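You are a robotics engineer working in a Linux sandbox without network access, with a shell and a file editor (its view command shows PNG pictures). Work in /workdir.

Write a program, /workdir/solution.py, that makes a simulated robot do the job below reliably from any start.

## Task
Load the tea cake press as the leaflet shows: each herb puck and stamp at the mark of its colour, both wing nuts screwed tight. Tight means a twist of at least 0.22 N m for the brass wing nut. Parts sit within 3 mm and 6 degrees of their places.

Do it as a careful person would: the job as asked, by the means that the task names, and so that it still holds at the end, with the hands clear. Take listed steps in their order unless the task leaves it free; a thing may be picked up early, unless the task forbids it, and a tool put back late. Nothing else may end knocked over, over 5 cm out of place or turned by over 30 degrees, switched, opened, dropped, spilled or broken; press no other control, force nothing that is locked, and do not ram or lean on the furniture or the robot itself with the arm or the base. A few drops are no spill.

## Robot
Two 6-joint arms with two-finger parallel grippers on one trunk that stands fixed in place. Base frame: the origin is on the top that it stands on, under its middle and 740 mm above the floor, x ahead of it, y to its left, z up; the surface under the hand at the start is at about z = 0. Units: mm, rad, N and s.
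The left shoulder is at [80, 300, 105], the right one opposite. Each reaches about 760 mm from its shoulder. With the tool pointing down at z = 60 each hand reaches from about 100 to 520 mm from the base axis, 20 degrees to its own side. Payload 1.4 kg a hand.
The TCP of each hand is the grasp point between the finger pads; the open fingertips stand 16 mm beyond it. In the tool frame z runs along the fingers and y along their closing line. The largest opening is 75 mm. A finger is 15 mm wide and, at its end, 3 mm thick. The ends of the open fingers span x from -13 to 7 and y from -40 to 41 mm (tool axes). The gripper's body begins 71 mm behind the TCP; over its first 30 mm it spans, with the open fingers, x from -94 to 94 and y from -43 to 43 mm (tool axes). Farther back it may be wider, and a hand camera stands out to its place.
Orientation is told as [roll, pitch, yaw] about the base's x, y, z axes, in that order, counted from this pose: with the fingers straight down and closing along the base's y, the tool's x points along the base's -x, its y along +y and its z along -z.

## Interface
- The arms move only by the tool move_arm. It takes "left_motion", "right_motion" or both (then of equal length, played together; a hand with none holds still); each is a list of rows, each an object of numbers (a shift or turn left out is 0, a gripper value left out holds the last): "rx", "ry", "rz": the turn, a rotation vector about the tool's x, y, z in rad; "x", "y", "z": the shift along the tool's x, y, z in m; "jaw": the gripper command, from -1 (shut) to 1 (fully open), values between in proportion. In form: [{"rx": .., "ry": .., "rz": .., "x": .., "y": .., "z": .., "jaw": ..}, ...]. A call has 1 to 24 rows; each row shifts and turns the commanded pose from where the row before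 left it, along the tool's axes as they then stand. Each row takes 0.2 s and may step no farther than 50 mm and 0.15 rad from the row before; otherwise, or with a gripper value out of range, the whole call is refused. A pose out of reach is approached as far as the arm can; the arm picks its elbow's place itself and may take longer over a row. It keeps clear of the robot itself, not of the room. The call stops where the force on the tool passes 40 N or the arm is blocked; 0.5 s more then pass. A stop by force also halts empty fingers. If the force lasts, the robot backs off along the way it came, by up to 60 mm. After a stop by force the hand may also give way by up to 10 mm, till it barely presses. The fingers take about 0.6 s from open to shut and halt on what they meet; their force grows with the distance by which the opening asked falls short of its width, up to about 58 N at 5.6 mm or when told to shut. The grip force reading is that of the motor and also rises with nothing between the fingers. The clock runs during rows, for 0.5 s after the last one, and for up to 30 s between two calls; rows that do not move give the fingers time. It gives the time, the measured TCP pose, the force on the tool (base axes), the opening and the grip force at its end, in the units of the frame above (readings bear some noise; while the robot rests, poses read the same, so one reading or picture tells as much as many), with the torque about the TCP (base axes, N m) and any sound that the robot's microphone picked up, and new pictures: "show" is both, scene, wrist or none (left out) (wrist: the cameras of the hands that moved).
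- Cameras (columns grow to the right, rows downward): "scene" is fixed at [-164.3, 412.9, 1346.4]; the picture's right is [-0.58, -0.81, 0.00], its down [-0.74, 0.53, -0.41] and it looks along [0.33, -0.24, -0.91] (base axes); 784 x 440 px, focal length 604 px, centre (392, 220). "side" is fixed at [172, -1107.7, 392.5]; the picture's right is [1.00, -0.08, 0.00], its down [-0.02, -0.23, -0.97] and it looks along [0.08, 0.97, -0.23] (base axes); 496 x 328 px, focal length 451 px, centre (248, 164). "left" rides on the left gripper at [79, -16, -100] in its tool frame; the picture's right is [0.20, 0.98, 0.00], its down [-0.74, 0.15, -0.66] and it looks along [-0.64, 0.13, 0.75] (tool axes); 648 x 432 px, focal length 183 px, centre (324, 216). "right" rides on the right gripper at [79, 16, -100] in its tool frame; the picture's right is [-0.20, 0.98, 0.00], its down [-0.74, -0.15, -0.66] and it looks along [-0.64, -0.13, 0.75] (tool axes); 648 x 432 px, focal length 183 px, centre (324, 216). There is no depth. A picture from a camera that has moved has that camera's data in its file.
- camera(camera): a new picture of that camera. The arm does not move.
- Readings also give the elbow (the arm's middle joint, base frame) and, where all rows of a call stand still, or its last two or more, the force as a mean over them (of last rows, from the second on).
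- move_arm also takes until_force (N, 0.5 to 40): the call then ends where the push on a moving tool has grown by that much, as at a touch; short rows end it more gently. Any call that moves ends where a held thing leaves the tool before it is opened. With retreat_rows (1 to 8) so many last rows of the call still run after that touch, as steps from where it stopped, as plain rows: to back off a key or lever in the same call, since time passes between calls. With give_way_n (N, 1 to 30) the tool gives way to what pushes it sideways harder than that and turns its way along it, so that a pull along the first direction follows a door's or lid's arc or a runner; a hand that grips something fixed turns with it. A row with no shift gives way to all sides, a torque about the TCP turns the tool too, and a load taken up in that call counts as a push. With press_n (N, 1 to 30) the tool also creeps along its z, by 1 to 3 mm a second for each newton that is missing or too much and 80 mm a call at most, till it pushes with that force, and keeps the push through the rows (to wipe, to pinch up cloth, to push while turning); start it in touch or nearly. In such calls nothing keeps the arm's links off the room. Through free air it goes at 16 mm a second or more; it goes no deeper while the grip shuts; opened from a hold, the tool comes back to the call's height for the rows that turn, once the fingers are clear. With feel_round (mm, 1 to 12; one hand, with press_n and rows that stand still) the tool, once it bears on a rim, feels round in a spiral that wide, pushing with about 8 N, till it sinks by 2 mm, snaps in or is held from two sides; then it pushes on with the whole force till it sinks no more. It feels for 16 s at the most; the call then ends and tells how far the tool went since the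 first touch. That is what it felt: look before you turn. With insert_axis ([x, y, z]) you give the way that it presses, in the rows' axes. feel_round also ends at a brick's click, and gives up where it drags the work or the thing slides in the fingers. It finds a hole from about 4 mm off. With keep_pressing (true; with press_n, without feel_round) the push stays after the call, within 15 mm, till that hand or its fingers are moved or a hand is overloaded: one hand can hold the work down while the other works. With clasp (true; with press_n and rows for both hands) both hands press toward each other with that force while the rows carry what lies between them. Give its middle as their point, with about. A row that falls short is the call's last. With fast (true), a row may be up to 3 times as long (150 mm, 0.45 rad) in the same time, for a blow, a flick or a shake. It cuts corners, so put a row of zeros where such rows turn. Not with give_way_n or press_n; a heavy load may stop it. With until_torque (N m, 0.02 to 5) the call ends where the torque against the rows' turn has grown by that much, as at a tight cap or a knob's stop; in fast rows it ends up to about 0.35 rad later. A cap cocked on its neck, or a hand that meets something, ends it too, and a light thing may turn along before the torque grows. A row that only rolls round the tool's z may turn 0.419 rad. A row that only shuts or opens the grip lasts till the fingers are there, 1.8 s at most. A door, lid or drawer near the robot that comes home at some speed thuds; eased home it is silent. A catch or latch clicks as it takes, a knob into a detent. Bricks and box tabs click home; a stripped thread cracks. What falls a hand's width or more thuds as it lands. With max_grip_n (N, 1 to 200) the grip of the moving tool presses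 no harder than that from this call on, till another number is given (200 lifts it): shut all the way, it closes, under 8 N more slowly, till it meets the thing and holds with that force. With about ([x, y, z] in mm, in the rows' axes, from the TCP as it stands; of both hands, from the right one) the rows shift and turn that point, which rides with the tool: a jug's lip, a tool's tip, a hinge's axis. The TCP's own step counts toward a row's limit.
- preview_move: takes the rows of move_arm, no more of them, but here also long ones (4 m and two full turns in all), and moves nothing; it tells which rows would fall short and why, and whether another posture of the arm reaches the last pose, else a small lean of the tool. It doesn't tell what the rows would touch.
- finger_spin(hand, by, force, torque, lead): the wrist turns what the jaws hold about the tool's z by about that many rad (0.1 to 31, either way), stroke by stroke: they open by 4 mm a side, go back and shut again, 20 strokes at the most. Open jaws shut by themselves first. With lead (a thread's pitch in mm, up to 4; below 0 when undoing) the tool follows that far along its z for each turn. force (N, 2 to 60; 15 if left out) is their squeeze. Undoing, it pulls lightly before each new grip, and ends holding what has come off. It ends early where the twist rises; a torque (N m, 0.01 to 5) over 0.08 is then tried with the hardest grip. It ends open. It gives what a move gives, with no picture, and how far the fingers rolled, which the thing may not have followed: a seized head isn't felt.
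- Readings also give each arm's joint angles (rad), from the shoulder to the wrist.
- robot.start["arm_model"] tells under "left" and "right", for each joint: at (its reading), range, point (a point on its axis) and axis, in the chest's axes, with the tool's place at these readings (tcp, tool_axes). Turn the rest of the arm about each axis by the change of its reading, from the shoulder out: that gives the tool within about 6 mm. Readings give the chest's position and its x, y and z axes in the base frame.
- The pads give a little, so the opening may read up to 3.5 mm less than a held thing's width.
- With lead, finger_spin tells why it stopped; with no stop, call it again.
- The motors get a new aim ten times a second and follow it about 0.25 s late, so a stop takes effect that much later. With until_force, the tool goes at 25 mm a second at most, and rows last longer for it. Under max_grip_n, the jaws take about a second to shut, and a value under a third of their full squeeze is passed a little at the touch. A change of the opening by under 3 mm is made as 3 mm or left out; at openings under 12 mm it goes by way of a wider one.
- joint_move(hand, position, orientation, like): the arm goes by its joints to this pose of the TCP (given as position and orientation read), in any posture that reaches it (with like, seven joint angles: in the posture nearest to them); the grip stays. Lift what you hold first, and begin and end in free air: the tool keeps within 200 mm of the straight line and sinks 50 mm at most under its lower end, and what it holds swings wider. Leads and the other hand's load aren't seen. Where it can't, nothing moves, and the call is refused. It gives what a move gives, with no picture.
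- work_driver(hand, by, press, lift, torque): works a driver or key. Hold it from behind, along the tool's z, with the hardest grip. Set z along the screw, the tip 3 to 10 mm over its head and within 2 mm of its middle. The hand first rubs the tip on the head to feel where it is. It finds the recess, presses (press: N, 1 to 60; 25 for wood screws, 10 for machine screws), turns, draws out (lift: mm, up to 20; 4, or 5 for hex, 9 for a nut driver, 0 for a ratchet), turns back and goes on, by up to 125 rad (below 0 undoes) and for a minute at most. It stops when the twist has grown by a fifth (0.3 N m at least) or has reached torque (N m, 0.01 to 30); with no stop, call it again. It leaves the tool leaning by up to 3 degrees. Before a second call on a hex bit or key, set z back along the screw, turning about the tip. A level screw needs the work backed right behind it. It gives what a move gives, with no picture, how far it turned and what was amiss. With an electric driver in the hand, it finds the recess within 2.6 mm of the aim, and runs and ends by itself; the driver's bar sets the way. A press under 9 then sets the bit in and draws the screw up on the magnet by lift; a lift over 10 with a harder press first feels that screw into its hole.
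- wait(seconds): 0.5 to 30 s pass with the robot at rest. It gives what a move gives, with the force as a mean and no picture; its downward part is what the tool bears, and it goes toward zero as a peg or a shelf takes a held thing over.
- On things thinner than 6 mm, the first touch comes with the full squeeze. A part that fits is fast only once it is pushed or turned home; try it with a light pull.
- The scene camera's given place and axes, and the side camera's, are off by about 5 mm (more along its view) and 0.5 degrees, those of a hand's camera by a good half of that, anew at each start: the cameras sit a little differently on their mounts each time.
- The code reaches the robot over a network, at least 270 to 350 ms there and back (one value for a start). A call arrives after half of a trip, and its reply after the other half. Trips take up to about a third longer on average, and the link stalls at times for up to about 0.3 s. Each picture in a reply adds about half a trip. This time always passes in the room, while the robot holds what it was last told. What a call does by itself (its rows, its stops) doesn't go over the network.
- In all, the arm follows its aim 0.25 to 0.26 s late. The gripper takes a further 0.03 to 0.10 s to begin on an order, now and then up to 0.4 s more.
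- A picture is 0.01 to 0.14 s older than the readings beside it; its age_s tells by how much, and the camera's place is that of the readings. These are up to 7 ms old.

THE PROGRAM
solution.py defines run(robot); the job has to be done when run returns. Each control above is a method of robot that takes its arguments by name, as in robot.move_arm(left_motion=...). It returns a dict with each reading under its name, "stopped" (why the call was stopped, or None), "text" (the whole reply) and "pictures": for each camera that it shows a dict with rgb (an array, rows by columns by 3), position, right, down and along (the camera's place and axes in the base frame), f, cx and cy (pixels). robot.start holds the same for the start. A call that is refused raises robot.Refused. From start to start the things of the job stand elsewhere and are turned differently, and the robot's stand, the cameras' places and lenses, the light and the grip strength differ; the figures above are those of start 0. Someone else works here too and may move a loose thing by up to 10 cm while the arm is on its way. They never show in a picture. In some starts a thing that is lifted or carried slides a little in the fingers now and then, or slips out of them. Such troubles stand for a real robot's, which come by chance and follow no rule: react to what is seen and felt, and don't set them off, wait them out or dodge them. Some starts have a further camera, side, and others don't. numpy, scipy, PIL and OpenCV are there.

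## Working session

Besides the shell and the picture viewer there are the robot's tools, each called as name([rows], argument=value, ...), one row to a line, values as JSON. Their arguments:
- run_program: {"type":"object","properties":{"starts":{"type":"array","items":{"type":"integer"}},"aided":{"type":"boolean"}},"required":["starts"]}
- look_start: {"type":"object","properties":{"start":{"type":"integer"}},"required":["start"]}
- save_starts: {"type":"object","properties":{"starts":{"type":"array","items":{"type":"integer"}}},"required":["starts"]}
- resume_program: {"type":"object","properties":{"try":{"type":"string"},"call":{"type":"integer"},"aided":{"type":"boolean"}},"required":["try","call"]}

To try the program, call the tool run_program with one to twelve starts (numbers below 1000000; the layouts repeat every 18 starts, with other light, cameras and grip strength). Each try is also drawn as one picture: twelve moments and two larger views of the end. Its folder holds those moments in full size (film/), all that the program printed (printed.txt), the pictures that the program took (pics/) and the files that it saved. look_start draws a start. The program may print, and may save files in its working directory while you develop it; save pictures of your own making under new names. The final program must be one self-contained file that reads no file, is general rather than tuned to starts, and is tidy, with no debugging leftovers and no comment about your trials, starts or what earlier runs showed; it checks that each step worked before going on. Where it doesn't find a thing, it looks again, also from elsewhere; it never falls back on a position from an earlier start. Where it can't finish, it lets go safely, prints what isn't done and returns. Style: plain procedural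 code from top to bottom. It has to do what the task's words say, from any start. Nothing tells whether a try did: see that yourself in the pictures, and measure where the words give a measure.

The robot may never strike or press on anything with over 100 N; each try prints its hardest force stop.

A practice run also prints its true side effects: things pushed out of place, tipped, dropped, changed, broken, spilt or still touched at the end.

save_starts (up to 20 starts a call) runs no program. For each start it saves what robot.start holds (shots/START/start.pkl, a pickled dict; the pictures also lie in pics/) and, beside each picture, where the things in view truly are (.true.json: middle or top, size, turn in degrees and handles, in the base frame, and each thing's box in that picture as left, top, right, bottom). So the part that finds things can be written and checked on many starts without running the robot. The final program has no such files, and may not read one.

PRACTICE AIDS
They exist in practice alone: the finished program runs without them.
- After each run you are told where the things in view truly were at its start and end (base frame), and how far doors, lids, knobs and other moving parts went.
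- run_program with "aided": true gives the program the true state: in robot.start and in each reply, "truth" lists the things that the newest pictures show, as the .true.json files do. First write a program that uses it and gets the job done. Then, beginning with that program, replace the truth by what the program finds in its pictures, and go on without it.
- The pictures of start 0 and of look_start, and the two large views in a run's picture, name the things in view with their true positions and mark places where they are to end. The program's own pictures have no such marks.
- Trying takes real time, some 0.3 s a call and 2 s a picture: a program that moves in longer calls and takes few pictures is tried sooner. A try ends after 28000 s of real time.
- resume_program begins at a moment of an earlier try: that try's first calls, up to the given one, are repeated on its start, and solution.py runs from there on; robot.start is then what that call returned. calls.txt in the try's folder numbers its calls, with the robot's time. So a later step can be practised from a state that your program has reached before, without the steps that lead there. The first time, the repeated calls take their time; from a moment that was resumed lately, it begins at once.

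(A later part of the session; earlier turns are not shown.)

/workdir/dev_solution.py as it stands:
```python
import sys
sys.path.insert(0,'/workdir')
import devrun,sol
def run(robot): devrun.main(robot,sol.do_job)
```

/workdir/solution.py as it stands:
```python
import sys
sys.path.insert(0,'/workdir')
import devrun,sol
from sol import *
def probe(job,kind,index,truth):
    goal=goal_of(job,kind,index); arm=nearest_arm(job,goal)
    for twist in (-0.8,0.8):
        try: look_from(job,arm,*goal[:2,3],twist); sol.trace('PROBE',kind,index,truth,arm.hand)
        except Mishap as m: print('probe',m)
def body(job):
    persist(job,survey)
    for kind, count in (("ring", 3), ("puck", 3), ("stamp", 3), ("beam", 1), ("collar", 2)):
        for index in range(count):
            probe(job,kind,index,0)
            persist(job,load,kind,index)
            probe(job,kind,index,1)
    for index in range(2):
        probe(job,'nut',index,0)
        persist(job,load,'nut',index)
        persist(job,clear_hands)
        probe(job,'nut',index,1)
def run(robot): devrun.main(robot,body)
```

```bash
cd /workdir && cat src/a_base.py src/b_vision.py
```

```text
"""Load the tea cake press as its leaflet shows.

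Order: mould rings on the seats, pucks and then stamps into the rings at the mark of
their colour, the beam over the posts, the collars, and the wing nuts screwed tight.

The joint readings are a few degrees off, so the hand cameras do the fine work: the
known outlines of the bed, the boards and the parts are fitted to the edges in each
picture, and a Kalman filter learns the arms' errors from these fits.

Units are mm and rad. A pose is a 4 x 4 matrix. A thing's origin is the middle of its
foot, with z up and x along its length.
"""
from functools import lru_cache, partial
from itertools import permutations, product
from types import SimpleNamespace

import cv2
import numpy as np
from numpy.linalg import inv, norm
from scipy.spatial import ConvexHull

HANDS = ("left", "right")
COLOURS = ("red", "yellow", "green")

BOARD_TOP, BED_TOP, POST_TOP = 8.0, 18.0, 118.0
SEATS_X, POSTS_X = (-54.0, 0.0, 54.0), (-102.0, 102.0)
HEIGHT = dict(ring=34.0, puck=16.0, stamp=38.0, beam=14.0, collar=14.0, nut=24.0)
RADIUS = dict(ring=23.0, puck=17.5, stamp=18.0, beam=14.0, collar=11.0, nut=14.0, bed=48.0, board=98.0)
GRIP_WIDTH = dict(ring=45.5, puck=35.0, stamp=27.5, beam=28.0, collar=22.0, nut=21.0)
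TIP_HEIGHT = dict(ring=17.0, puck=8.5, stamp=20.0, beam=5.0, collar=3.5, nut=3.5)
SQUEEZE = dict(ring=35, puck=6, stamp=40, beam=58, collar=50, nut=58)
ROUND = ("ring", "puck", "stamp", "collar")
TIP, PAD = 16.0, 10.0
FULL_GAP, WING_WIDTH = 75.0, 4.4


def trace(*words):
    pass


class Mishap(Exception):
    """A step went otherwise than planned and has to be tried anew."""


class Stuck(Exception):
    """A step cannot be done."""


# ---------------------------------------------------------------- poses

def turn(vector):
    return cv2.Rodrigues(np.asarray(vector, float))[0]


def pose(position=(0, 0, 0), rotation=(0, 0, 0)):
    result = np.eye(4)
    result[:3, :3] = turn(rotation)
    result[:3, 3] = position
    return result


def upright(x, y, z, yaw=0.0):
    return pose((x, y, z), (0, 0, yaw))


def from_step(step):
    return pose(step[:3], step[3:])


def to_step(matrix):
    """The shift and the rotation vector of a pose."""
    r = matrix[:3, :3]
    axis = np.array([r[2, 1] - r[1, 2], r[0, 2] - r[2, 0], r[1, 0] - r[0, 1]]) / 2
    angle = np.arctan2(norm(axis), (np.trace(r) - 1) / 2)
    return np.r_[matrix[:3, 3], axis * angle / max(norm(axis), 1e-12)]


def apply(matrix, points):
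    return np.asarray(points, float) @ matrix[:3, :3].T + matrix[:3, 3]


def lifted(matrix, height):
    return pose((0, 0, height)) @ matrix


def wrap(angle):
    return (angle + np.pi) % (2 * np.pi) - np.pi


def heading(matrix):
    return np.arctan2(matrix[1, 0], matrix[0, 0])


def levelled(matrix):
    return upright(*matrix[:3, 3], heading(matrix))


def apart(a, b):
    return norm(a[:2, 3] - b[:2, 3])


FINGERS_DOWN = np.diag([-1.0, 1.0, -1.0, 1.0])


# ---------------------------------------------------------------- shapes

def solid(vertices):
    """A convex body: its corners and the planes of its faces."""
    vertices = np.array(vertices, float)
    planes = np.unique(np.round(ConvexHull(vertices).equations, 4), axis=0)
    return SimpleNamespace(vertices=vertices, planes=planes)


def circle(radius, z, count, x=0.0, y=0.0):
    angles = np.arange(count) * 2 * np.pi / count
    return np.c_[x + radius * np.cos(angles), y + radius * np.sin(angles), np.full(count, z)]


def drum(radius, low, high, bevel=0.0, x=0.0):
    levels = [(radius - bevel, low), (radius, low + bevel), (radius, high - bevel), (radius - bevel, high)]
    return solid(np.vstack([circle(r * 1.004, z, 28, x) for r, z in sorted(set(levels))]))


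def oblong(half_x, half_y, z, x=0.0, y=0.0):
    return np.array([(x + i * half_x, y + j * half_y, z) for i, j in ((-1, -1), (1, -1), (1, 1), (-1, 1))])


def slab(half_x, half_y, low, high, x=0.0, y=0.0):
    return solid(np.vstack([oblong(half_x, half_y, z, x, y) for z in (low, high)]))


def wing(side):
    profile = ((9, 2), (19, 7.5), (23.2, 13.5), (24, 22), (19, 23.5), (16.5, 23), (9, 14.5))
    return solid([(side * x, y, z) for x, z in profile for y in (-WING_WIDTH / 2, WING_WIDTH / 2)])


def along(corners, spacing):
    """Evenly spaced points round a closed polygon, with its direction at each."""
    sides = np.roll(corners, -1, axis=0) - corners
    lengths = norm(sides, axis=1) + 1e-9
    ends = np.cumsum(lengths)
    count = max(int(ends[-1] / spacing), 6)
    travelled = (np.arange(count) + 0.5) * ends[-1] / count
    side = np.searchsorted(ends, travelled)
    directions = sides[side] / lengths[side, None]
    return corners[side] + (travelled - ends[side] + lengths[side])[:, None] * directions, directions


def field(half_x, half_y, z, spacing, x=0.0, y=0.0):
    xs, ys = (np.linspace(-h, h, int(2 * h / spacing) + 2) for h in (half_x, half_y))
    return np.array([(x + i, y + j, z) for i in xs for j in ys])


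def shape(solids, lines, paint, top, spacing):
    """A thing's model. solids give the silhouette and lines the further edges, sampled at this spacing.
    paint lists (colour, points); the colour None is the part's own. top is the height at which it is searched for."""
    hull = []
    for corners in (body.vertices for body in solids):
        rim = along(corners[cv2.convexHull(np.float32(corners[:, :2]), returnPoints=False)[:, 0]] * (1, 1, 0), 6)[0]
        low, high = corners[:, 2].min(), corners[:, 2].max()
        hull += [rim + (0, 0, z) for z in np.linspace(low, high, 2 + int((high - low) / 15))]
    return SimpleNamespace(solids=solids, lines=lines, paint=paint, top=top, spacing=spacing, hull=np.vstack(hull))


def mark_points(seat):
    return field(16, 5, BED_TOP, 5, SEATS_X[seat], -36)


SHAPES = dict(
    board=shape([slab(133.3, 98.4, 4, 11.2)], [],
                [("grey", along(oblong(122, 88, 11), 10)[0]), ("warm", along(oblong(143, 108, 11), 10)[0])], 11, 8),
    bed=shape([slab(119.8, 47.9, 3, 16.8)] + [drum(4.92, BED_TOP - 1, POST_TOP, 1.2, x) for x in POSTS_X],
              [oblong(119.6, 47.7, 17.2)] + [oblong(20.07, 8.07, BED_TOP, x, -36) for x in SEATS_X]
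              + [circle(16.88, 23.65, 40, x) for x in SEATS_X],
              [("dark", np.vstack([field(105, 6, BED_TOP, 12, 0, 34), field(8, 8, BED_TOP, 8, -98, -32),
                                   field(8, 8, BED_TOP, 8, 98, -32)])),
               ("coloured", np.vstack([mark_points(seat) for seat in range(3)]))], BED_TOP, 5.5),
    ring=shape([drum(22.7, 0, 33.7, 0.5)], [circle(19.75, 33.3, 40), circle(18.55, 0, 40)],
               [("grey", circle(21, 34, 24))], 33.5, 3.5),
    puck=shape([drum(17.25, 0, 16, 1.0)], [], [(None, circle(14.5, 16, 20)), (None, circle(7, 16, 8))], 15.5, 3),
    stamp=shape([drum(17.87, 0, 13, 0.2), drum(13.5, 12, 38, 1.3)], [circle(12.8, 37.7, 40)],
                [(None, np.vstack([circle(9, 38, 12), circle(13.7, 27, 16)])), ("warm", circle(18.1, 8, 20))], 37.5, 3),
    beam=shape([slab(117.3, 13.6, 0.5, 13.7)], [circle(5.5, 14, 24, x) for x in POSTS_X] + [oblong(116.6, 12.6, 14)],
               [("grey", field(90, 8, 14, 12)), ("dark", np.vstack([circle(2, 14, 4, x) for x in POSTS_X]))], 14, 3.5),
    collar=shape([drum(11.0, 0, 14, 0.1)], [circle(6.4, 14, 24)], [("dark", circle(8.8, 14, 16))], 14, 2),
    nut=shape([drum(10.45, 0, 13.9), wing(-1), wing(1)], [circle(5.27, 13.9, 24), circle(10.45, 13.9, 32)],
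              [("yellow", circle(8, 14, 16))], 14, 2))
SHAPES["board"].hull = np.vstack([along(oblong(133.3 - inset, 98.4 - inset, 11.2), 6)[0] for inset in (0, 4)])


def fallen_forms(role, tilts, grip_level, grip_width, rims, paint):
    """Enter as kinds of their own the ways in which a part may lie, tilted about y by these degrees.
    Their origin is under the level at which they are gripped. rims and paint give circles as (radius, level)."""
    for degrees in tilts:
        kind, tilt = f"{role} tilted by {degrees} degrees", pose(rotation=(0, np.radians(degrees), 0))
        tilt = tilt @ upright(0, 0, -grip_level, np.pi / 2)
        corners = apply(tilt, np.vstack([body.vertices for body in SHAPES[role].solids]))
        pads, tilt = -corners[:, 2].min(), lifted(tilt, -corners[:, 2].min())
        HEIGHT[kind], RADIUS[kind] = np.ptp(corners[:, 2]), np.ptp(corners[:, :2], axis=0).mean() / 2
        GRIP_WIDTH[kind], TIP_HEIGHT[kind], SQUEEZE[kind] = grip_width, max(pads - 6, 5.5), min(SQUEEZE[role], 40)
        SHAPES[kind] = shape([solid(apply(tilt, body.vertices)) for body in SHAPES[role].solids],
                             [apply(tilt, circle(*rim, 32)) for rim in rims],
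                             [(colour, apply(tilt, np.vstack([circle(*each, 20) for each in circles])))
                              for colour, circles in paint],
                             HEIGHT[kind] / 2, SHAPES[role].spacing)
        yield kind


FALLEN = {role: list(fallen_forms(role, *details)) for role, *details in (
    ("ring", [90], 17, 45.5, list(product((19.75, 22.4), (0, 33.7))), [("grey", [(22.9, 8), (22.9, 26)])]),
    ("puck", [90], 8, 35, [(16.7, 0), (16.7, 16)], [(None, [(17.4, 8), (9, 0), (9, 16)])]),
    ("stamp", [101, 180], 6.5, 36, [(17.87, 0), (17.87, 13), (12.8, 37.7)],
     [(None, [(13.7, 22), (13.7, 31), (8, 38)]), ("warm", [(18.1, 6.5), (12, 0)])]),
    ("beam", [], 0, 0, [], []),
    ("collar", [90], 7, 22, list(product((6.4, 11), (0, 14))), [("dark", [(11.1, 7), (8.8, 0), (8.8, 14)])]),
    ("nut", [90, 140, 180], 18, 47.5, list(product((5.27, 10.45), (0, 13.9))),
     [("yellow", [(10.6, 7), (8, 0), (8, 14)])]))}


@lru_cache(maxsize=None)
def gripper_solids(gap, travel=0):
    """The two fingers and the body of a hand, in the tool's frame.
    With travel, the fingers are all that they sweep as they shut so far."""
    finger = ((6.5, 0, 16), (6.5, 3, 16), (-5, 0, 16), (-5, 3, 16), (7, 0, -70), (7, 26, -70), (7, 25, -55),
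              (-74, 0, -70), (-74, 26, -70), (-60, 25, -55))
    fingers = [solid([(x, side * (each / 2 + y), z) for x, y, z in finger for each in (gap, gap - travel)])
               for side in (-1, 1)]
    return fingers + [slab(52, max(48, gap / 2 + 26), -102, -62, -43), slab(45, 42, -210, -102, -45)]


def fingertip_edges(gap):
    """The silhouette of both fingertips as the hand's own camera sees it."""
    chain = np.array([(7, 5.6, -2), (6.5, 2.9, 15.75), (6.5, 0, 15.75), (-4.8, 0, 15.75), (-21.7, 0, -4)])
    points, directions = [], []
    for side in (-1, 1):
        corners = (chain + (0, gap / 2, 0)) * (1, side, 1)
        for a, b, count in zip(corners, corners[1:], (8, 2, 5, 8)):
            points += [a + (b - a) * (i + 1) / (count + 1) for i in range(count)]
            directions += [(b - a) / norm(b - a)] * count
    return np.array(points), np.array(directions), np.zeros(len(points), bool), 1.0


def hidden(points, eye, body, grow):
    """Which points the convex body, grown by a margin, hides from the eye."""
    here = points @ body.planes[:, :3].T + body.planes[:, 3] - grow
    there = body.planes[:, :3] @ eye + body.planes[:, 3] - grow
    crossing = here / np.where(np.abs(here - there) < 1e-9, 1e-9, here - there)
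    enters = np.where((here > 0) & (there <= 0), crossing, 0).max(axis=1)
    leaves = np.where((here <= 0) & (there > 0), crossing, 1).min(axis=1)
    return (enters < leaves) & ~((here > 0) & (there > 0)).any(axis=1)


def self_hidden(kind, points, eye):
    if kind == "ring":
        share = (HEIGHT["ring"] - points[:, 2]) / max(eye[2], 40)
        through_bore = norm(points[:, :2] + share[:, None] * (eye[:2] - points[:, :2]), axis=1) < 17
        return (points[:, 2] < 30) & (norm(points[:, :2], axis=1) < 20) & ~through_bore
    return np.any([hidden(points, eye, body, -0.5) for body in SHAPES[kind].solids], axis=0)


def outline(kind, eye):
    """The edges of a thing that show from an eye: points, directions, and which border on the table."""
    model = SHAPES[kind]
    pieces = []
    for body in model.solids:
        rays = body.vertices - eye
        ahead = rays.mean(axis=0) / norm(rays.mean(axis=0))
        if kind in ("bed", "board", "beam") and np.ptp(body.vertices[:, 0]) > 100:
            ahead = np.array([0.0, 0.0, -1.0])
        right = np.cross(ahead, (0.6, 0.8, 0) if abs(ahead[2]) > 0.5 else (0, 0, 1))
        flat = np.c_[rays @ right, rays @ np.cross(ahead, right)] / np.maximum(rays @ ahead, 1)[:, None]
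        order = cv2.convexHull(np.float32(1000 * flat), clockwise=True, returnPoints=False)[:, 0]
        pieces.append(along(body.vertices[order], model.spacing))
    for line in model.lines:
        pieces.append(along(line, min(model.spacing, np.ptp(line, axis=0).max() / (12 if kind == "beam" else 4))))
    points, directions = (np.vstack(part) for part in zip(*pieces))
    on_table = np.arange(len(points)) < (len(pieces[0][0]) if kind in ("bed", "board") else 0)
    keep = ~self_hidden(kind, points, eye)
    return points[keep], directions[keep], on_table[keep]


# ---------------------------------------------------------------- pictures

def ramp(value, zero, one):
    return np.clip((value - zero) / (one - zero), 0, 1)


def make_view(picture, camera=None):
    """A white-balanced picture with its camera; blocks lists (pose, solids, owner) of what may hide things."""
    rgb = picture["rgb"].astype(np.float32)
    brightest = rgb.max(axis=2)
    greys = rgb[(brightest - rgb.min(axis=2) < 0.22 * brightest) & (brightest > 70) & (brightest < 245)]
    if len(greys) > 500:
        rgb *= np.float32(140 / np.percentile(greys.mean(axis=1), 70)
                          / np.median(greys / greys.mean(axis=1, keepdims=True), axis=0))
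    if camera is None:
        camera = pose(picture["position"])
        camera[:3, :3] = np.array([picture["right"], picture["down"], picture["along"]]).T
    return SimpleNamespace(rgb=cv2.GaussianBlur(rgb, (0, 0), 0.7), camera=camera, blocks=[], f=picture["f"],
                           light=cv2.GaussianBlur((rgb / 128) ** 2.2, (0, 0), 0.5),
                           centre=np.array([picture["cx"], picture["cy"]]) - 0.5)


def colour_match(rgb, colour):
    """How well pixels show a colour, from 0 to 1."""
    red, green, blue = np.moveaxis(rgb + 3, -1, 0)
    if colour == "red":
        return ramp(red / green, 1.5, 1.9)
    if colour == "green":
        return ramp(green / red, 1.08, 1.3) * ramp(green / blue, 1.08, 1.25)
    if colour == "yellow":
        return ramp(blue / green, 0.68, 0.52) * ramp(red / green, 1.7, 1.45) * ramp(red / green, 0.92, 1.0)
    if colour == "coloured":
        return np.max([colour_match(rgb, one) for one in COLOURS], axis=0)
    if colour == "warm":
        return ramp(red / blue, 1.25, 1.55)
    plain = ramp(red / blue, 1.5, 1.2) * ramp(green / blue, 1.35, 1.15)
    return plain * (ramp(green, 125, 95) if colour == "dark" else ramp(green, 45, 75))


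def project(view, points):
    """Pixels of points given in the camera's frame."""
    return points[..., :2] / np.maximum(points[..., 2:], 1) * view.f + view.centre


def sample(image, pixels, method=cv2.INTER_LINEAR):
    pixels = np.float32(pixels if pixels.ndim == 3 else pixels[None])
    return cv2.remap(image, pixels[..., 0], pixels[..., 1], method, borderMode=cv2.BORDER_REPLICATE)


def in_frame(view, points):
    pixels = project(view, points)
    size = np.array(view.rgb.shape[1::-1])
    return (points[..., 2] > 15) & (pixels > 3).all(axis=-1) & (pixels < size - 4).all(axis=-1)


def in_sight(view, points, owner):
    """Which points (camera frame) are in the picture and not behind something else."""
    clear = in_frame(view, points)
    world = apply(view.camera, points)
    for place, solids, thing in view.blocks:
        if thing is None or thing is not owner:
            back = inv(place)
            for body in solids:
                clear[clear] = ~hidden(apply(back, world[clear]), apply(back, view.camera[:3, 3]), body, 1.5)
    return clear


def seen_edges(view, kind, owner, riders, place):
    """The edges that show of a thing at a pose (camera frame) and of the parts that are fixed to it,
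    in the thing's frame: (points, directions, which border on the table, visible share of the thing)."""
    members = [(kind, owner, np.eye(4))] + [(part.kind, part, inv(owner.place) @ part.place) for part in riders]
    pieces = []
    for each, thing, relative in members:
        points, directions, on_table = outline(each, inv(place @ relative)[:3, 3])
        clear = in_sight(view, apply(place @ relative, points), thing)
        pieces.append((apply(relative, points[clear]), directions[clear] @ relative[:3, :3].T, on_table[clear],
                       [clear.sum() / max(len(clear), 1)]))
    points, directions, on_table, shares = (np.concatenate(column) for column in zip(*pieces))
    return points, directions, on_table, shares[0]


def edge_normals(view, points, directions):
    pixels = project(view, points)
    tangents = project(view, points + 0.1 * directions) - pixels
    tangents /= norm(tangents, axis=-1, keepdims=True) + 1e-9
    return pixels, tangents, tangents[..., ::-1] * (-1, 1)


def edge_profiles(view, pixels, tangents, normals, reach):
    """The edges that cross each pixel's normal, every quarter pixel: (offsets, strength, step onto wood)."""
    steps = np.arange(-np.ceil(reach) - 2.5, np.ceil(reach) + 2.51, 0.25)
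    line = pixels[:, None] + steps[None, :, None] * normals[:, None]
    before, on, after = (sample(view.light, line + k * tangents[:, None], cv2.INTER_CUBIC) for k in (-1, 0, 1))
    profile = (before + on + after) / 3
    warmth = (profile[..., 0] - profile[..., 2]) / (np.abs(profile[..., 0] + profile[..., 2]) + 0.02)
    slope = norm(profile[:, 9:-3] - profile[:, 5:-7], axis=2)
    left, at, right = slope[:, :-4], slope[:, 1:-3], slope[:, 2:-2]
    fine = np.clip(0.5 * (left - right) / np.minimum(left - 2 * at + right, -1e-9), -1, 1)
    strength = (at >= left) * (at >= right) * at / np.sqrt(np.abs(profile[:, 8:-8]).mean(axis=2) + 0.03)
    aslant = norm(after - before, axis=2)[:, 8:-8] / (2 * at + 1e-6)
    return steps[8:-8] + 0.25 * fine, strength * ramp(aslant, 1.0, 0.4), ramp(warmth[:, 16:] - warmth[:, :-16], 0, 0.45)


def edge_slopes(view, place, points, normals):
    """How far each point moves along its normal in the picture for a small step of the thing."""
    seen = apply(place, points)
    depth = np.maximum(seen[:, 2:], 1)
    pull = np.c_[normals, -(normals * seen[:, :2]).sum(axis=1) / depth[:, 0]] * view.f / depth @ place[:3, :3]
    return np.c_[pull, np.cross(points, pull)]


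def likeliest_step(ratings, slopes, step, spread):
    """Search at random, ever finer, for the step that lays the outline on the best rated edges."""
    dice, prior, middle = np.random.default_rng(0), inv(spread), ratings.shape[1] // 2
    steps = np.vstack([step, 1.4 * dice.standard_normal((600, 6)) @ np.linalg.cholesky(spread).T])
    for blur in (max(middle / 16, 1.5), 1.3, 0.9, 0.6, 0.6):
        table = cv2.GaussianBlur(np.float32(ratings), (0, 0), 4 * blur, sigmaY=0.01, borderType=cv2.BORDER_CONSTANT)
        columns = np.clip(np.int32(4 * (steps - step) @ slopes.T + middle + 0.5), 0, 2 * middle)
        scores = (np.minimum(10 * blur * table, 1)[np.arange(len(slopes)), columns].mean(axis=1)
                  - 0.004 * (steps @ prior * steps).sum(axis=1))
        best = steps[np.argsort(-scores)[:30]]
        scatter = np.linalg.cholesky(inv(2 * prior + 8 * slopes.T @ slopes / len(slopes) / blur ** 2))
        steps = np.vstack([best, np.repeat(best, 12, axis=0) + dice.standard_normal((360, 6)) @ scatter.T])
    return best[0]


def fit_edges(view, edges, guess, spread):
    """Fit a pose in the camera's frame to the picture's edges.

    edges(pose) gives what shows of the outline; spread is the covariance of the guess in the thing's own frame.
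    The result holds the pose, the step from the guess, the information that the edges gave,
    the visible share of the outline, the share of that which lies on an edge (support), and the
    same share for the outline's worst direction (weakest).
    """
    prior, step = inv(spread), np.zeros(6)
    for reach in (None, 2.5, 1.5, 1.5):
        place = guess @ from_step(step)
        points, directions, on_table, visible = edges(place)
        if len(points) < 8:
            return SimpleNamespace(pose=guess, step=np.zeros(6), support=0.0, weakest=0.0, visible=0.0)
        pixels, tangents, normals = edge_normals(view, apply(place, points), directions @ place[:3, :3].T)
        slopes = edge_slopes(view, place, points, normals)
        wide = np.clip(4 * np.sqrt(np.percentile((slopes @ spread * slopes).sum(axis=1), 70)), 4, 26)
        offsets, strength, onto_wood = edge_profiles(view, pixels, tangents, normals, reach or wide)
        ratings = strength / (strength + 0.1) * np.where(on_table[:, None], 0.2 + 0.8 * onto_wood, 1)
        if reach is None:
            step = likeliest_step(ratings, slopes, step, spread)
            continue
        appeal = ratings * strength ** 0.25 * np.exp(-0.5 * (offsets / reach) ** 2)
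        best = np.arange(len(points)), appeal.argmax(axis=1)
        targets, trust = pixels + offsets[best][:, None] * normals, ramp(strength[best], 0.04, 0.16)
        for _ in range(4):
            place = guess @ from_step(step)
            misses = ((project(view, apply(place, points)) - targets) * normals).sum(axis=1)
            slopes = edge_slopes(view, place, points, normals)
            weights = trust / (1 + (3.5 * misses / reach) ** 2) ** 2 / 0.4 ** 2
            information = slopes.T @ (weights[:, None] * slopes)
            step = step - np.linalg.solve(information + prior, slopes.T @ (weights * misses) + prior @ step)
    over, lengthwise = (norm(sample(view.light, targets + way) - sample(view.light, targets - way), axis=2)[0]
                        for way in (normals, tangents))
    agreed = trust * np.exp(-0.5 * (misses / 0.8) ** 2) * ramp(lengthwise / (over + 1e-6), 0.6, 0.25)
    flat = directions[:, :2]
    shares = np.linalg.eigvals(np.linalg.solve(flat.T @ flat + np.eye(2), flat.T @ (agreed[:, None] * flat))).real
    return SimpleNamespace(pose=guess @ from_step(step), step=step, information=information, visible=visible,
                           support=agreed.mean(), weakest=shares.min())


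def paint_match(view, kind, colour, place, owner):
    """How well the surfaces of a thing at this pose (camera frame) have their colours."""
    eye, matches = inv(place)[:3, 3], []
    edges = project(view, apply(place, outline(kind, eye)[0]))
    for name, points in SHAPES[kind].paint:
        seen = apply(place, points[~self_hidden(kind, points, eye)])
        pixels = project(view, seen[in_sight(view, seen, owner)])
        if len(pixels) >= 3 and len(edges):
            off_edge = norm(pixels[:, None] - edges, axis=2).min(axis=1).clip(0.1, 2.5) ** 2
            matches.append(np.average(colour_match(sample(view.rgb, pixels)[0], name or colour), weights=off_edge))
    return min(matches, default=0.0)


def best_start(view, kind, guess, owner, shifts, yaws):
    """Of these shifts and turns of a guessed pose, the one whose outline lies best on the picture's edges."""
    shifts, best, best_score = shifts @ guess[:3, :3].T, guess, 0.0
    for yaw in yaws:
        place = guess @ upright(0, 0, 0, yaw)
        points, directions, _, _ = seen_edges(view, kind, owner, [], place)
        if len(points) >= 8:
            shifted = apply(place, points) + shifts[:, None]
            pixels, _, normals = edge_normals(view, shifted, directions @ place[:3, :3].T)
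            slope = norm(sample(view.rgb, pixels + 0.8 * normals) - sample(view.rgb, pixels - 0.8 * normals), axis=2)
            scores = (slope / (slope + 20)).mean(axis=1)
            if scores.max() > best_score:
                best, best_score = pose(shifts[scores.argmax()]) @ place, scores.max()
    return best


def fit_thing(view, kind, colour, guess, spread, owner=None, yaws=None, reach=1):
    """Fit a thing near a guessed pose in the base frame.

    spread gives six standard deviations. With yaws, these turns are tried first, along with shifts of up to
    reach times the first of the six. The result's quality rates the fit of a newly found thing. Its match rates
    that of a known one, and cares less about colour since shiny parts mirror a near hand.
    """
    guess, edges = inv(view.camera) @ guess, partial(seen_edges, view, kind, owner, [])
    if yaws is not None:
        half = round(spread[0] * reach)
        guess = best_start(view, kind, guess, owner, field(half, half, 0, reach ** 0.4 + 0.01), yaws)
    fit = fit_edges(view, edges, guess, np.diag(np.square(spread)))
    if kind == "beam":
        lengthwise = np.outer(np.arange(-3 * spread[0], 3 * spread[0], 0.25), (1, 0, 0))
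        slid = best_start(view, kind, fit.pose, owner, lengthwise, [0])
        fit = fit_edges(view, edges, slid, np.diag(np.square((0.4, 0.4, 0.5, 0.005, 0.005, 0.005))))
        fit.step = to_step(inv(guess) @ fit.pose)
    fit.paint = paint_match(view, kind, colour, fit.pose, owner)
    outlined = (fit.support + fit.weakest) / 2 * ramp(fit.visible, 0.15, 0.4)
    fit.quality, fit.match = outlined * ramp(fit.paint, 0.25, 0.75), outlined * ramp(fit.paint, -0.25, 0.25)
    fit.place = view.camera @ fit.pose
    return fit


# ---------------------------------------------------------------- searching a picture

TABLE_AREA = ((0.0, 560.0), (-480.0, 720.0))


def plan_view(view, height, cell, sight):
    """The picture laid on a level plane, as far as the camera's sight: (points, which of them show, their colours)."""
    xs, ys = (np.arange(max(low, eye - 0.8 * sight), min(high, eye + 0.8 * sight), cell)
              for (low, high), eye in zip(TABLE_AREA, view.camera[:2, 3]))
    ground = np.dstack(np.meshgrid(xs, ys, [height], indexing="ij"))
    seen = apply(inv(view.camera), ground)
    valid = np.float32(in_frame(view, seen) & (norm(seen, axis=2) < sight))
    return ground, valid, cv2.GaussianBlur(sample(view.rgb, project(view, seen)), (0, 0), 0.7)


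def peaks(ground, scores, count, distance):
    """The indices of the best scores that lie this far apart."""
    for _ in range(count):
        best = np.unravel_index(scores.argmax(), scores.shape)
        if scores[best] > 0.02:
            yield best
        scores = scores * (norm(ground - ground[best], axis=2) >= distance)


def blobs(view, kind, colour, floor, count):
    """The likeliest spots of a fallen part: where its colour and edges show and no known thing does."""
    ground, valid, plan = plan_view(view, floor + SHAPES[kind].top, 2.5, view.f * 2.0)
    valid[valid > 0] = in_sight(view, apply(inv(view.camera), ground[valid > 0]), None)
    valid = cv2.erode(valid, np.ones((3, 3)))
    slope = norm(np.concatenate(np.gradient(plan, axis=(0, 1)), axis=2), axis=2)
    paint = colour_match(plan, SHAPES[kind].paint[0][0] or colour)
    edges, paint = (cv2.GaussianBlur(np.float32(valid * each), (0, 0), RADIUS[kind] / 4)
                    for each in (slope / (slope + 12), paint))
    return [upright(*ground[best][:2], floor) for best in peaks(ground, edges * paint, count, 25)]


def candidates(view, kind, colour, floor, count):
    """The likeliest upright poses of a thing, by matching its top against the picture seen from above."""
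    model, large = SHAPES[kind], kind in ("bed", "board")
    cell = 3.0 if large or kind == "beam" else 1.5
    ground, valid, plan = plan_view(view, floor + model.top, cell, view.f * (3.3 if large else 2.3))
    dx, dy = np.gradient(plan, axis=(0, 1))
    energy = (dx * dx + dy * dy).sum(axis=2) + 30
    edge_maps = [valid * (dx * dx - dy * dy).sum(axis=2) / energy, valid * (2 * dx * dy).sum(axis=2) / energy]
    paint = [(valid * colour_match(plan, name or colour), points[np.abs(points[:, 2] - model.top) < 4])
             for name, points in model.paint]
    points, directions, _ = outline(kind, np.array([0, 0, 5000.0]))
    level = np.abs(points[:, 2] - model.top) < (10 if large else 3)
    if kind == "nut":
        level &= norm(points[:, :2], axis=1) < 11
    points, angles = points[level], np.arctan2(directions[level, 1], directions[level, 0])
    half = int(norm(points[:, :2], axis=1).max() / cell) + 6

    def correlate(image, at, weights):
        kernel = np.zeros((2 * half + 1,) * 2, np.float32)
        np.add.at(kernel, tuple(np.int32(np.round(at[:, :2] / cell) + half).T), weights / len(at))
        return cv2.filter2D(image, -1, kernel, borderType=cv2.BORDER_CONSTANT)

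    yaws = dict(bed=np.arange(0, 360, 4), board=np.arange(0, 180, 3), beam=np.arange(0, 180, 2)).get(kind, [0])
    best, best_yaw = np.zeros(valid.shape), np.zeros(valid.shape)
    for yaw in np.radians(yaws):
        spin = upright(0, 0, 0, yaw)
        score = -sum(correlate(image, apply(spin, points), wave(2 * (angles + yaw)))
                     for image, wave in zip(edge_maps, (np.cos, np.sin)))
        for image, at in paint:
            if len(at):
                score = np.maximum(score, 0) * (0.05 + correlate(image, apply(spin, at), 1.0))
        best_yaw[score > best] = yaw
        best = np.maximum(best, score)
    return [upright(*ground[at][:2], floor, best_yaw[at]) for at in peaks(ground, best, count, 60 if large else 15)]
```

```bash
cd /workdir && cp dev_solution.py solution.py && cat src/c_arms.py src/d_look.py
```

```text
# ---------------------------------------------------------------- the arms and their errors

JOINTS = [0, 1, 3, 4, 5, 6]
REACH_MARGIN = 0.015
OFFSET_SPREAD = np.radians([0.8, 0.8, 0.8, 2.4, 2.4, 2.4])
PLAY_SPREAD = np.radians([0.25, 0.2, 0.25, 0.35, 0.3, 0.3])
STAND_SPREAD = np.array([9, 7, 4, 0.008, 0.008, 0.005])
MOUNT_SPREAD = np.array([2.5, 2.5, 2.5, 0.005, 0.005, 0.005])


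def read_pose(reply, hand):
    roll, pitch, yaw = reply[hand + "_orientation"]
    return pose(reply[hand + "_position"], (0, 0, yaw)) @ pose(rotation=(0, pitch, 0)) \
        @ pose(rotation=(roll, 0, 0)) @ FINGERS_DOWN


def make_arm(start, hand, slots):
    """An arm's geometry and state. offsets, play, stand and mount are its slots in the filter."""
    model, chest = start["arm_model"][hand], np.array(start["chest position"])
    points, axes = np.array(model["point"])[JOINTS] + chest, np.array(model["axis"])[JOINTS]
    axes /= norm(axes, axis=1, keepdims=True)
    twists = np.zeros((6, 4, 4))
    twists[:, :3, :3], twists[:, :3, 3] = np.cross(np.eye(3), axes[:, None]), np.cross(points, axes)
    tool = read_pose(start, hand)
    angles = np.array(start[hand + "_joint angles"])[JOINTS]
    return SimpleNamespace(hand=hand, points=points, axes=axes, twists=twists, at=angles, tool=tool,
                           limits=np.array(model["range"])[JOINTS], foot=pose((*points[0, :2], 0)),
                           camera=inv(tool) @ make_view(start["pictures"][hand]).camera,
                           offsets=slots[0], play=slots[1], stand=slots[2], mount=slots[3],
                           angles=angles, read=tool, gap=start[hand + "_finger_gap"], part=None, grip=None,
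                           first_grip=None, width=None, margin=REACH_MARGIN)


def forward(arm, angles):
    """The tool's poses and Jacobians for rows of joint angles."""
    turned = (np.atleast_2d(angles) - arm.at)[:, :, None, None]
    joints = np.eye(4) + np.sin(turned) * arm.twists + (1 - np.cos(turned)) * (arm.twists @ arm.twists)
    frames = [joints[:, 0]]
    for k in range(1, 6):
        frames.append(frames[-1] @ joints[:, k])
    tools, frames = frames[-1] @ arm.tool, np.stack(frames, axis=1)
    axes = (frames[..., :3, :3] @ arm.axes[..., None])[..., 0]
    points = (frames[..., :3, :3] @ arm.points[..., None])[..., 0] + frames[..., :3, 3]
    return tools, np.concatenate([np.cross(axes, tools[:, None, :3, 3] - points), axes], axis=2).transpose(0, 2, 1)


def bearing(arm, places):
    """The direction from the arm's foot to poses."""
    return np.arctan2(places[..., 1, 3] - arm.foot[1, 3], places[..., 0, 3] - arm.foot[0, 3])


def inverse(arm, tools):
    """Joint angles for tool poses; a pose out of reach gives NaN."""
    tools = np.reshape(tools, (-1, 4, 4))
    angles = np.tile([0.0, 0.2, 1.1, 1.3, 1.57, 0.0], (len(tools), 1))
    angles[:, 0] = arm.axes[0, 2] * bearing(arm, tools)
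    angles[:, 5] = arm.axes[5, 2] * wrap(np.arctan2(-tools[:, 1, 0], -tools[:, 0, 0]) - bearing(arm, tools))
    scale = np.array([1, 1, 1, 200, 200, 200])[:, None]
    for _ in range(14):
        now, slopes = forward(arm, angles)
        twist = np.cross(now[:, :3, :3], tools[:, :3, :3], axis=1).sum(axis=2) / 2
        misses, slopes = np.c_[tools[:, :3, 3] - now[:, :3, 3], twist][..., None] * scale, slopes * scale
        if np.abs(misses).max() < 0.01:
            break
        across = slopes.transpose(0, 2, 1)
        steps = np.linalg.solve(across @ slopes + 30 * np.eye(6), across @ misses)[..., 0]
        angles += steps * 0.5 / np.maximum(np.abs(steps).max(axis=1, keepdims=True), 0.5)
    return np.where(np.abs(misses).max(axis=1) < 0.5, angles, np.nan)


def make_part(role, colour):
    """A part's state. Its kind is its role unless it has fallen over, which it may have once it is upset.
    rest is where it was picked up; tried lists the failed grips; turned and starts follow a nut down its thread."""
    return SimpleNamespace(role=role, kind=role, colour=colour, place=None, lost=True, upset=False, seated=False,
                           rest=None, tried=[], turned=0.0, starts=[])


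def make_job(robot):
    """The state of the job. guess and doubt are the mean and the covariance of the Kalman filter:
    each arm's joint offsets, joint play, stand and camera mount, then x, y and yaw of each landmark."""
    parts = [make_part(role, colour)
             for role, colours in (("ring", [None] * 3), ("puck", COLOURS), ("stamp", COLOURS), ("beam", [None]),
                                   ("collar", [None] * 2), ("nut", [None] * 2)) for colour in colours]
    landmarks = [SimpleNamespace(kind=kind, colour=None, place=None, slot=48 + 3 * i + np.arange(3), missed=True,
                                 sighted=False)
                 for i, kind in enumerate(("bed", "board", "board"))]
    spread = np.r_[np.tile(np.r_[OFFSET_SPREAD, PLAY_SPREAD, STAND_SPREAD, MOUNT_SPREAD], 2), np.ones(9)]
    return SimpleNamespace(robot=robot, reply=robot.start, parts=parts, landmarks=landmarks, bed=landmarks[0],
                           arms=[make_arm(robot.start, *each) for each in zip(HANDS, np.arange(48).reshape(2, 4, 6))],
                           seated={}, marks=np.zeros((3, 3)), guess=np.zeros(len(spread)), doubt=np.diag(spread ** 2))


def other_arm(job, arm):
    return job.arms[arm is job.arms[0]]


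def known_landmarks(job):
    return [landmark for landmark in job.landmarks if landmark.place is not None]


def joint_error(job, arm):
    return job.guess[arm.offsets] + job.guess[arm.play]


def stand_of(job, arm):
    return arm.foot @ from_step(job.guess[arm.stand]) @ inv(arm.foot)


def tools_at(job, arm, angles):
    """Where the tool truly is at rows of joint readings, as far as the filter knows."""
    return stand_of(job, arm) @ forward(arm, angles + joint_error(job, arm))[0]


def tool_of(job, arm):
    return tools_at(job, arm, arm.angles)[0]


def angles_for(job, arm, tools):
    """The joint readings that put the tool at true poses, and how far they stay inside their ranges."""
    angles = inverse(arm, inv(stand_of(job, arm)) @ tools) - joint_error(job, arm)
    return angles, np.nan_to_num(np.minimum(angles - arm.limits[:, 0], arm.limits[:, 1] - angles).min(axis=1), nan=-1)


def mount_of(job, arm):
    return arm.camera @ from_step(job.guess[arm.mount])


def note(job, reply):
    """Take in a reply's readings. What is known of a joint's play fades as the joint turns."""
    job.reply = reply
    for arm in job.arms:
        arm.read, arm.gap = read_pose(reply, arm.hand), reply[arm.hand + "_finger_gap"]
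        angles = inverse(arm, arm.read)[0]
        if not norm(angles - np.array(reply[arm.hand + "_joint angles"])[JOINTS]) < 0.02:
            angles = np.array(reply[arm.hand + "_joint angles"])[JOINTS]
        kept = np.ones(len(job.guess))
        kept[arm.play] = np.exp(-np.abs(angles - arm.angles) / 0.3 - 0.05 * (np.abs(angles - arm.angles).max() > 0.001))
        job.guess, job.doubt = kept * job.guess, kept[:, None] * job.doubt * kept
        job.doubt[arm.play, arm.play] += (1 - kept[arm.play] ** 2) * PLAY_SPREAD ** 2
        arm.angles = angles


def carried(place, origin, twists):
    """The steps of a thing, in its own frame, that twists (shift at origin, turn) in the outer frame give it."""
    back = place[:3, :3].T
    return np.vstack([back @ (twists[:3] + np.cross(twists[3:], place[:3, 3] - origin, axis=0)), back @ twists[3:]])


def mount_slopes(job, arm, place):
    """How a thing at this pose (tool frame) seems to step as the filter's values grow."""
    slopes = np.zeros((6, len(job.guess)))
    slopes[:, arm.mount] = -carried(inv(mount_of(job, arm)) @ place, np.zeros(3), np.eye(6))
    return slopes


def landmark_slopes(job, arm, landmark):
    tools, jacobians = forward(arm, arm.angles + joint_error(job, arm))
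    place = inv(stand_of(job, arm)) @ landmark.place
    slopes = mount_slopes(job, arm, inv(tools[0]) @ place)
    slopes[:, arm.offsets] = slopes[:, arm.play] = -carried(place, tools[0, :3, 3], jacobians[0])
    slopes[:, arm.stand] = -carried(landmark.place, arm.foot[:3, 3], np.eye(6))
    slopes[:, landmark.slot] = carried(landmark.place, landmark.place[:3, 3], np.eye(6)[:, [0, 1, 5]])
    return slopes


def learn(job, slopes, spread, fit):
    """Update the filter by a fit that began at its prediction. Parts move along with the nearest landmark."""
    pull, information = job.doubt @ slopes.T, 0.3 * fit.information
    job.guess = job.guess + pull @ np.linalg.solve(spread, fit.step)
    job.doubt = job.doubt - pull @ np.linalg.solve(np.eye(6) + information @ spread, information) @ pull.T
    job.doubt = (job.doubt + job.doubt.T) / 2
    known = known_landmarks(job)
    riders = [(part, min(known, key=lambda landmark: apart(landmark.place, part.place)))
              for part in job.parts if part.place is not None]
    for landmark in known:
        x, y, yaw = job.guess[landmark.slot]
        change = upright(x, y, 0, yaw) @ inv(landmark.place)
        for thing in [landmark] + [part for part, nearest in riders if nearest is landmark]:
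            thing.place = change @ thing.place


def set_landmark(job, landmark, place):
    """Enter a landmark at a new place; what stands on it has gone along."""
    place = upright(*place[:2, 3], 0, heading(place))
    if landmark.place is not None:
        if landmark.kind == "board" and abs(wrap(heading(place) - heading(landmark.place))) > np.pi / 2:
            place = place @ upright(0, 0, 0, np.pi)
        for part in job.parts:
            if part.place is not None and stands_on(landmark, part.place[None, :3, 3])[0]:
                part.place = place @ inv(landmark.place) @ part.place
    landmark.place, landmark.missed = place, False
    job.guess[landmark.slot] = *place[:2, 3], heading(place)
    job.doubt[landmark.slot], job.doubt[:, landmark.slot] = 0, 0
    job.doubt[landmark.slot, landmark.slot] = np.square((10, 10, 0.03))


def stands_on(landmark, points):
    half_size = (120, 48) if landmark.kind == "bed" else (133, 98)
    return (np.abs(apply(inv(landmark.place), points)[:, :2]) < half_size).all(axis=1)


# ---------------------------------------------------------------- keeping track of things

GOOD_FIT = 0.45
SUPPORT = dict(bed=0.42, board=0.6)
NUT_TURNS = tuple(np.arange(-12, 12) * np.pi / 24)


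def forget(part):
    """Enter a part as lost from sight; from now on it may have fallen over."""
    part.kind, part.lost, part.upset = part.role, True, True


def floor_under(job, points):
    """The height of the table, the board or the bed under each point."""
    heights = np.zeros(len(points))
    for landmark in known_landmarks(job):
        heights[stands_on(landmark, points)] = BED_TOP if landmark is job.bed else BOARD_TOP
    return heights


def floor_at(job, place):
    return floor_under(job, place[None, :3, 3])[0]


def known_things(job):
    return [part for part in job.parts if not part.lost] + [job.bed] * (job.bed.place is not None)


def in_hand(job, part):
    return any(arm.part is part for arm in job.arms)


def hand_view(job, arm):
    """The hand camera's newest picture, with all that may hide things in it."""
    view = make_view(job.reply["pictures"].get(arm.hand) or job.robot.camera(camera=arm.hand)["pictures"][arm.hand])
    aim(job, arm, view)
    return view


def aim(job, arm, view):
    view.camera = tool_of(job, arm) @ mount_of(job, arm)
    view.blocks = []
    for each in job.arms:
        tool = tool_of(job, each)
        view.blocks.append((tool, gripper_solids(round(each.gap)), None))
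        if each.part is not None:
            each.part.place = tool @ each.grip
    view.blocks += [(thing.place, SHAPES[thing.kind].solids, thing) for thing in known_things(job)
                    if apart(thing.place, view.camera) < 450]


def shown(view, thing):
    """The share of a thing's outline that should show in a view."""
    return seen_edges(view, thing.kind, thing, [], inv(view.camera) @ thing.place)[3]


def learn_mount(job, arm, view):
    """Find how the camera sits on the hand from the fingertips in its picture."""
    slopes = mount_slopes(job, arm, np.eye(4))
    spread = slopes @ job.doubt @ slopes.T + np.diag(np.square([0.1, 0.1, 0.1, 0.002, 0.002, 0.002]))
    fit = fit_edges(view, lambda _: fingertip_edges(arm.gap), inv(mount_of(job, arm)), spread)
    trace("mount", arm.hand, fit.support, fit.step)
    if fit.support > 0.6:
        learn(job, slopes, spread, fit)
    aim(job, arm, view)


def fit_landmark(job, arm, view, landmark):
    """Fit a landmark's edges within what the filter leaves in doubt."""
    aim(job, arm, view)
    slopes = landmark_slopes(job, arm, landmark)
    spread = slopes @ job.doubt @ slopes.T + np.diag(np.square([0.1, 0.1, 0.1, 0.001, 0.001, 0.0005]))
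    riders = [part for part in job.seated.values() if part.kind in ("ring", "beam") and landmark is job.bed]
    edges = partial(seen_edges, view, landmark.kind, landmark, riders)
    fit = fit_edges(view, edges, inv(view.camera) @ landmark.place, spread)
    fit.slopes, fit.spread, fit.surprise = slopes, spread, fit.step @ np.linalg.solve(spread, fit.step)
    trace("landmark", landmark.kind, fit.support, fit.visible, fit.surprise, fit.step)
    return fit


def sight_landmark(job, arm, view, landmark):
    """Correct the filter by a landmark's edges. Someone may have moved it: then it is entered anew.
    Tells whether it was seen."""
    fit = fit_landmark(job, arm, view, landmark)
    if fit.support < SUPPORT[landmark.kind] + 0.1:
        near = [each for each in landmark_fits(view, landmark.kind, landmark)
                if apart(each.place, landmark.place) < 130]
        if near and near[0].support > fit.support + 0.12:
            set_landmark(job, landmark, near[0].place)
            fit = fit_landmark(job, arm, view, landmark)
    elif fit.surprise > 12 and norm(fit.step[:2]) > 5:
        set_landmark(job, landmark, landmark.place)
        fit = fit_landmark(job, arm, view, landmark)
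    landmark.missed = fit.support < SUPPORT[landmark.kind]
    if not landmark.missed:
        learn(job, fit.slopes, fit.spread, fit)
        aim(job, arm, view)
        landmark.sighted = True
    return not landmark.missed


def sight_part(job, view, part):
    """Refit a part that stands somewhere. Tells whether it is still there. Brass shows only faintly on wood."""
    refit = partial(fit_thing, view, part.kind, part.colour, part.place, (2.5, 2.5, 1.0, 0.02, 0.02, 0.06), part)
    fit = refit()
    if part.role == "nut" and fit.match < 0.6:
        other = refit(NUT_TURNS)
        fit = other if other.match > fit.match + 0.08 else fit
    trace("part", part.kind, part.colour, fit.match, fit.paint, fit.visible, fit.step)
    if part.upset and not part.seated and fit.match < 0.7:
        rivals = {kind: fit_roughly(view, kind, part.colour, levelled(part.place), part)
                  for kind in [part.role] + FALLEN[part.role] if kind != part.kind}
        trace("form", {kind: round(each.match, 2) for kind, each in rivals.items()})
        for kind in sorted(rivals, key=lambda kind: -rivals[kind].match):
            if rivals[kind].match > max(fit.match + 0.1, 0.4):
                part.kind, fit = kind, rivals[kind]
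    there = fit.match > (0.18 if part.kind == "nut" and floor_at(job, part.place) == 0 else 0.33)
    if fit.match > 0.38 or there and norm(fit.step[:2]) < 2:
        part.place = fit.place
    return there


def fit_roughly(view, kind, colour, guess, owner=None):
    """Fit a part that may lie in any turn within about a centimetre of a guess."""
    yaws = [0.0] if kind in ROUND else np.radians(np.arange(0, 360, 12))
    return fit_thing(view, kind, colour, guess, (3, 3, 1.5, 0.06, 0.04, 0.1), owner, yaws, 4)


def ground_match(job, view, kind, place):
    """How well the ground round a part looks like the table, board or bed that should be there."""
    points = apply(place, along(oblong(128, 24, 0), 10)[0] if kind == "beam" else circle(RADIUS[kind] + 8, 0, 24))
    points[:, 2] = floor_under(job, points)
    eye = apply(inv(place), view.camera[:3, 3])
    points = points[~np.any([hidden(apply(inv(place), points), eye, body, 2) for body in SHAPES[kind].solids], axis=0)]
    seen = apply(inv(view.camera), points)
    clear = in_sight(view, seen, None)
    if clear.sum() < 4:
        return 0.0
    rgb = sample(view.rgb, project(view, seen[clear]))[0]
    wood, coloured = colour_match(rgb, "warm"), colour_match(rgb, "coloured")
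    return np.mean(np.where(points[clear, 2] == 0, wood, (1 - wood) * (1 - coloured)))


def fit_candidate(job, view, kind, colour, guess):
    """Fit a part to a spot that the search gave for a part on a board."""
    ray = guess[:3, 3] + (0, 0, SHAPES[kind].top) - view.camera[:3, 3]
    guess = pose(ray * (floor_at(job, guess) - BOARD_TOP) / ray[2]) @ guess
    spread = (3, 3, 1.5, 0.04, 0.04, 0.03 if kind == "beam" else 0.1)
    if "tilted" in kind:
        fit = fit_roughly(view, kind, colour, guess)
    else:
        fit = fit_thing(view, kind, colour, guess, spread, yaws=NUT_TURNS if kind == "nut" else None)
    grounded = ramp(ground_match(job, view, kind, fit.place), 0.4, 0.7)
    expected = any(part.upset and part.lost and apart(part.place, fit.place) < 50 for part in job.parts)
    fit.quality *= max(grounded, 0.8 * expected) * ramp(fit.visible, 0.4, 0.7)
    if kind == "puck" and fit.quality > GOOD_FIT:
        as_stamp = fit_thing(view, "stamp", colour, fit.place, spread)
        fit.quality *= as_stamp.quality <= fit.quality - 0.1
    return fit


def overlap(kind, place, thing):
    spot = (inv(thing.place) @ place)[:2, 3]
    if thing.kind in ("beam", "bed"):
        spot[0] = max(abs(spot[0]) - 120 + RADIUS[thing.kind], 0)
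    return norm(spot) < 0.8 * (RADIUS[kind] + RADIUS[thing.kind])


def discover(job, view):
    """Search a view for the parts whose places are not known."""
    wanted, fits = [part for part in job.parts if part.lost], []
    for role, colour in dict.fromkeys((part.role, part.colour) for part in wanted):
        count = 3 if colour or role == "beam" else 8
        guesses = [(role, guess) for guess in candidates(view, role, colour, BOARD_TOP, count)]
        if any(part.upset and (part.role, part.colour) == (role, colour) for part in wanted):
            guesses += [(kind, guess) for kind in FALLEN[role] for guess in blobs(view, kind, colour, BOARD_TOP, 3)]
        fits += [(fit_candidate(job, view, kind, colour, guess), role, kind, colour) for kind, guess in guesses]
    for fit, role, kind, colour in sorted(fits, key=lambda entry: -entry[0].quality - 0.08 * (entry[2] == entry[1])):
        part = next((part for part in wanted if (part.role, part.colour) == (role, colour) and part.lost), None)
        free = not any(overlap(kind, fit.place, thing) for thing in known_things(job))
        if fit.quality > 0.2:
            trace("candidate", kind, colour, fit.quality, fit.paint, fit.visible, fit.place[:3, 3], free, part is not None)
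        if part is not None and free and fit.quality > GOOD_FIT:
            part.kind, part.place, part.lost = kind, fit.place, False


def landmark_fits(view, kind, owner=None):
    """The good fits of a bed or a board anywhere in a view, the best first."""
    fits = [fit_thing(view, kind, None, guess, (8, 8, 8, 0.02, 0.02, 0.06), owner)
            for guess in candidates(view, kind, None, 0, 4)]
    return sorted((fit for fit in fits if fit.quality > GOOD_FIT), key=lambda fit: -fit.quality)


def discover_landmarks(job, view):
    """Search a view for the bed and the boards, as far as they are not known or were not where they should be."""
    for kind in dict.fromkeys(landmark.kind for landmark in job.landmarks if landmark.missed):
        for fit in landmark_fits(view, kind):
            wanted = [landmark for landmark in job.landmarks if landmark.kind == kind and landmark.missed
                      and (landmark.place is None or apart(fit.place, landmark.place) < 160)]
            if wanted and all(other.missed or apart(fit.place, other.place) > 140 for other in job.landmarks):
                set_landmark(job, wanted[0], fit.place)


def observe(job, arm):
    """Take in the hand camera's newest picture: first the landmarks, then what the hand holds, then the parts."""
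    view = hand_view(job, arm)
    tool = tool_of(job, arm)
    for landmark in sorted(known_landmarks(job), key=lambda each: apart(each.place, tool)):
        if apart(landmark.place, tool) < 230 and shown(view, landmark) > (0.12 if landmark is job.bed else 0.25):
            if sight_landmark(job, arm, view, landmark) and landmark is job.bed:
                read_marks(job, view)
    gone = []
    for part in job.parts:
        if not (part.lost or part.seated or in_hand(job, part)) and apart(part.place, tool) < 130 \
                and shown(view, part) > 0.55 and not sight_part(job, view, part):
            forget(part)
            gone.append(part)
    if gone:
        aim(job, arm, view)
        discover(job, view)
    return view
```

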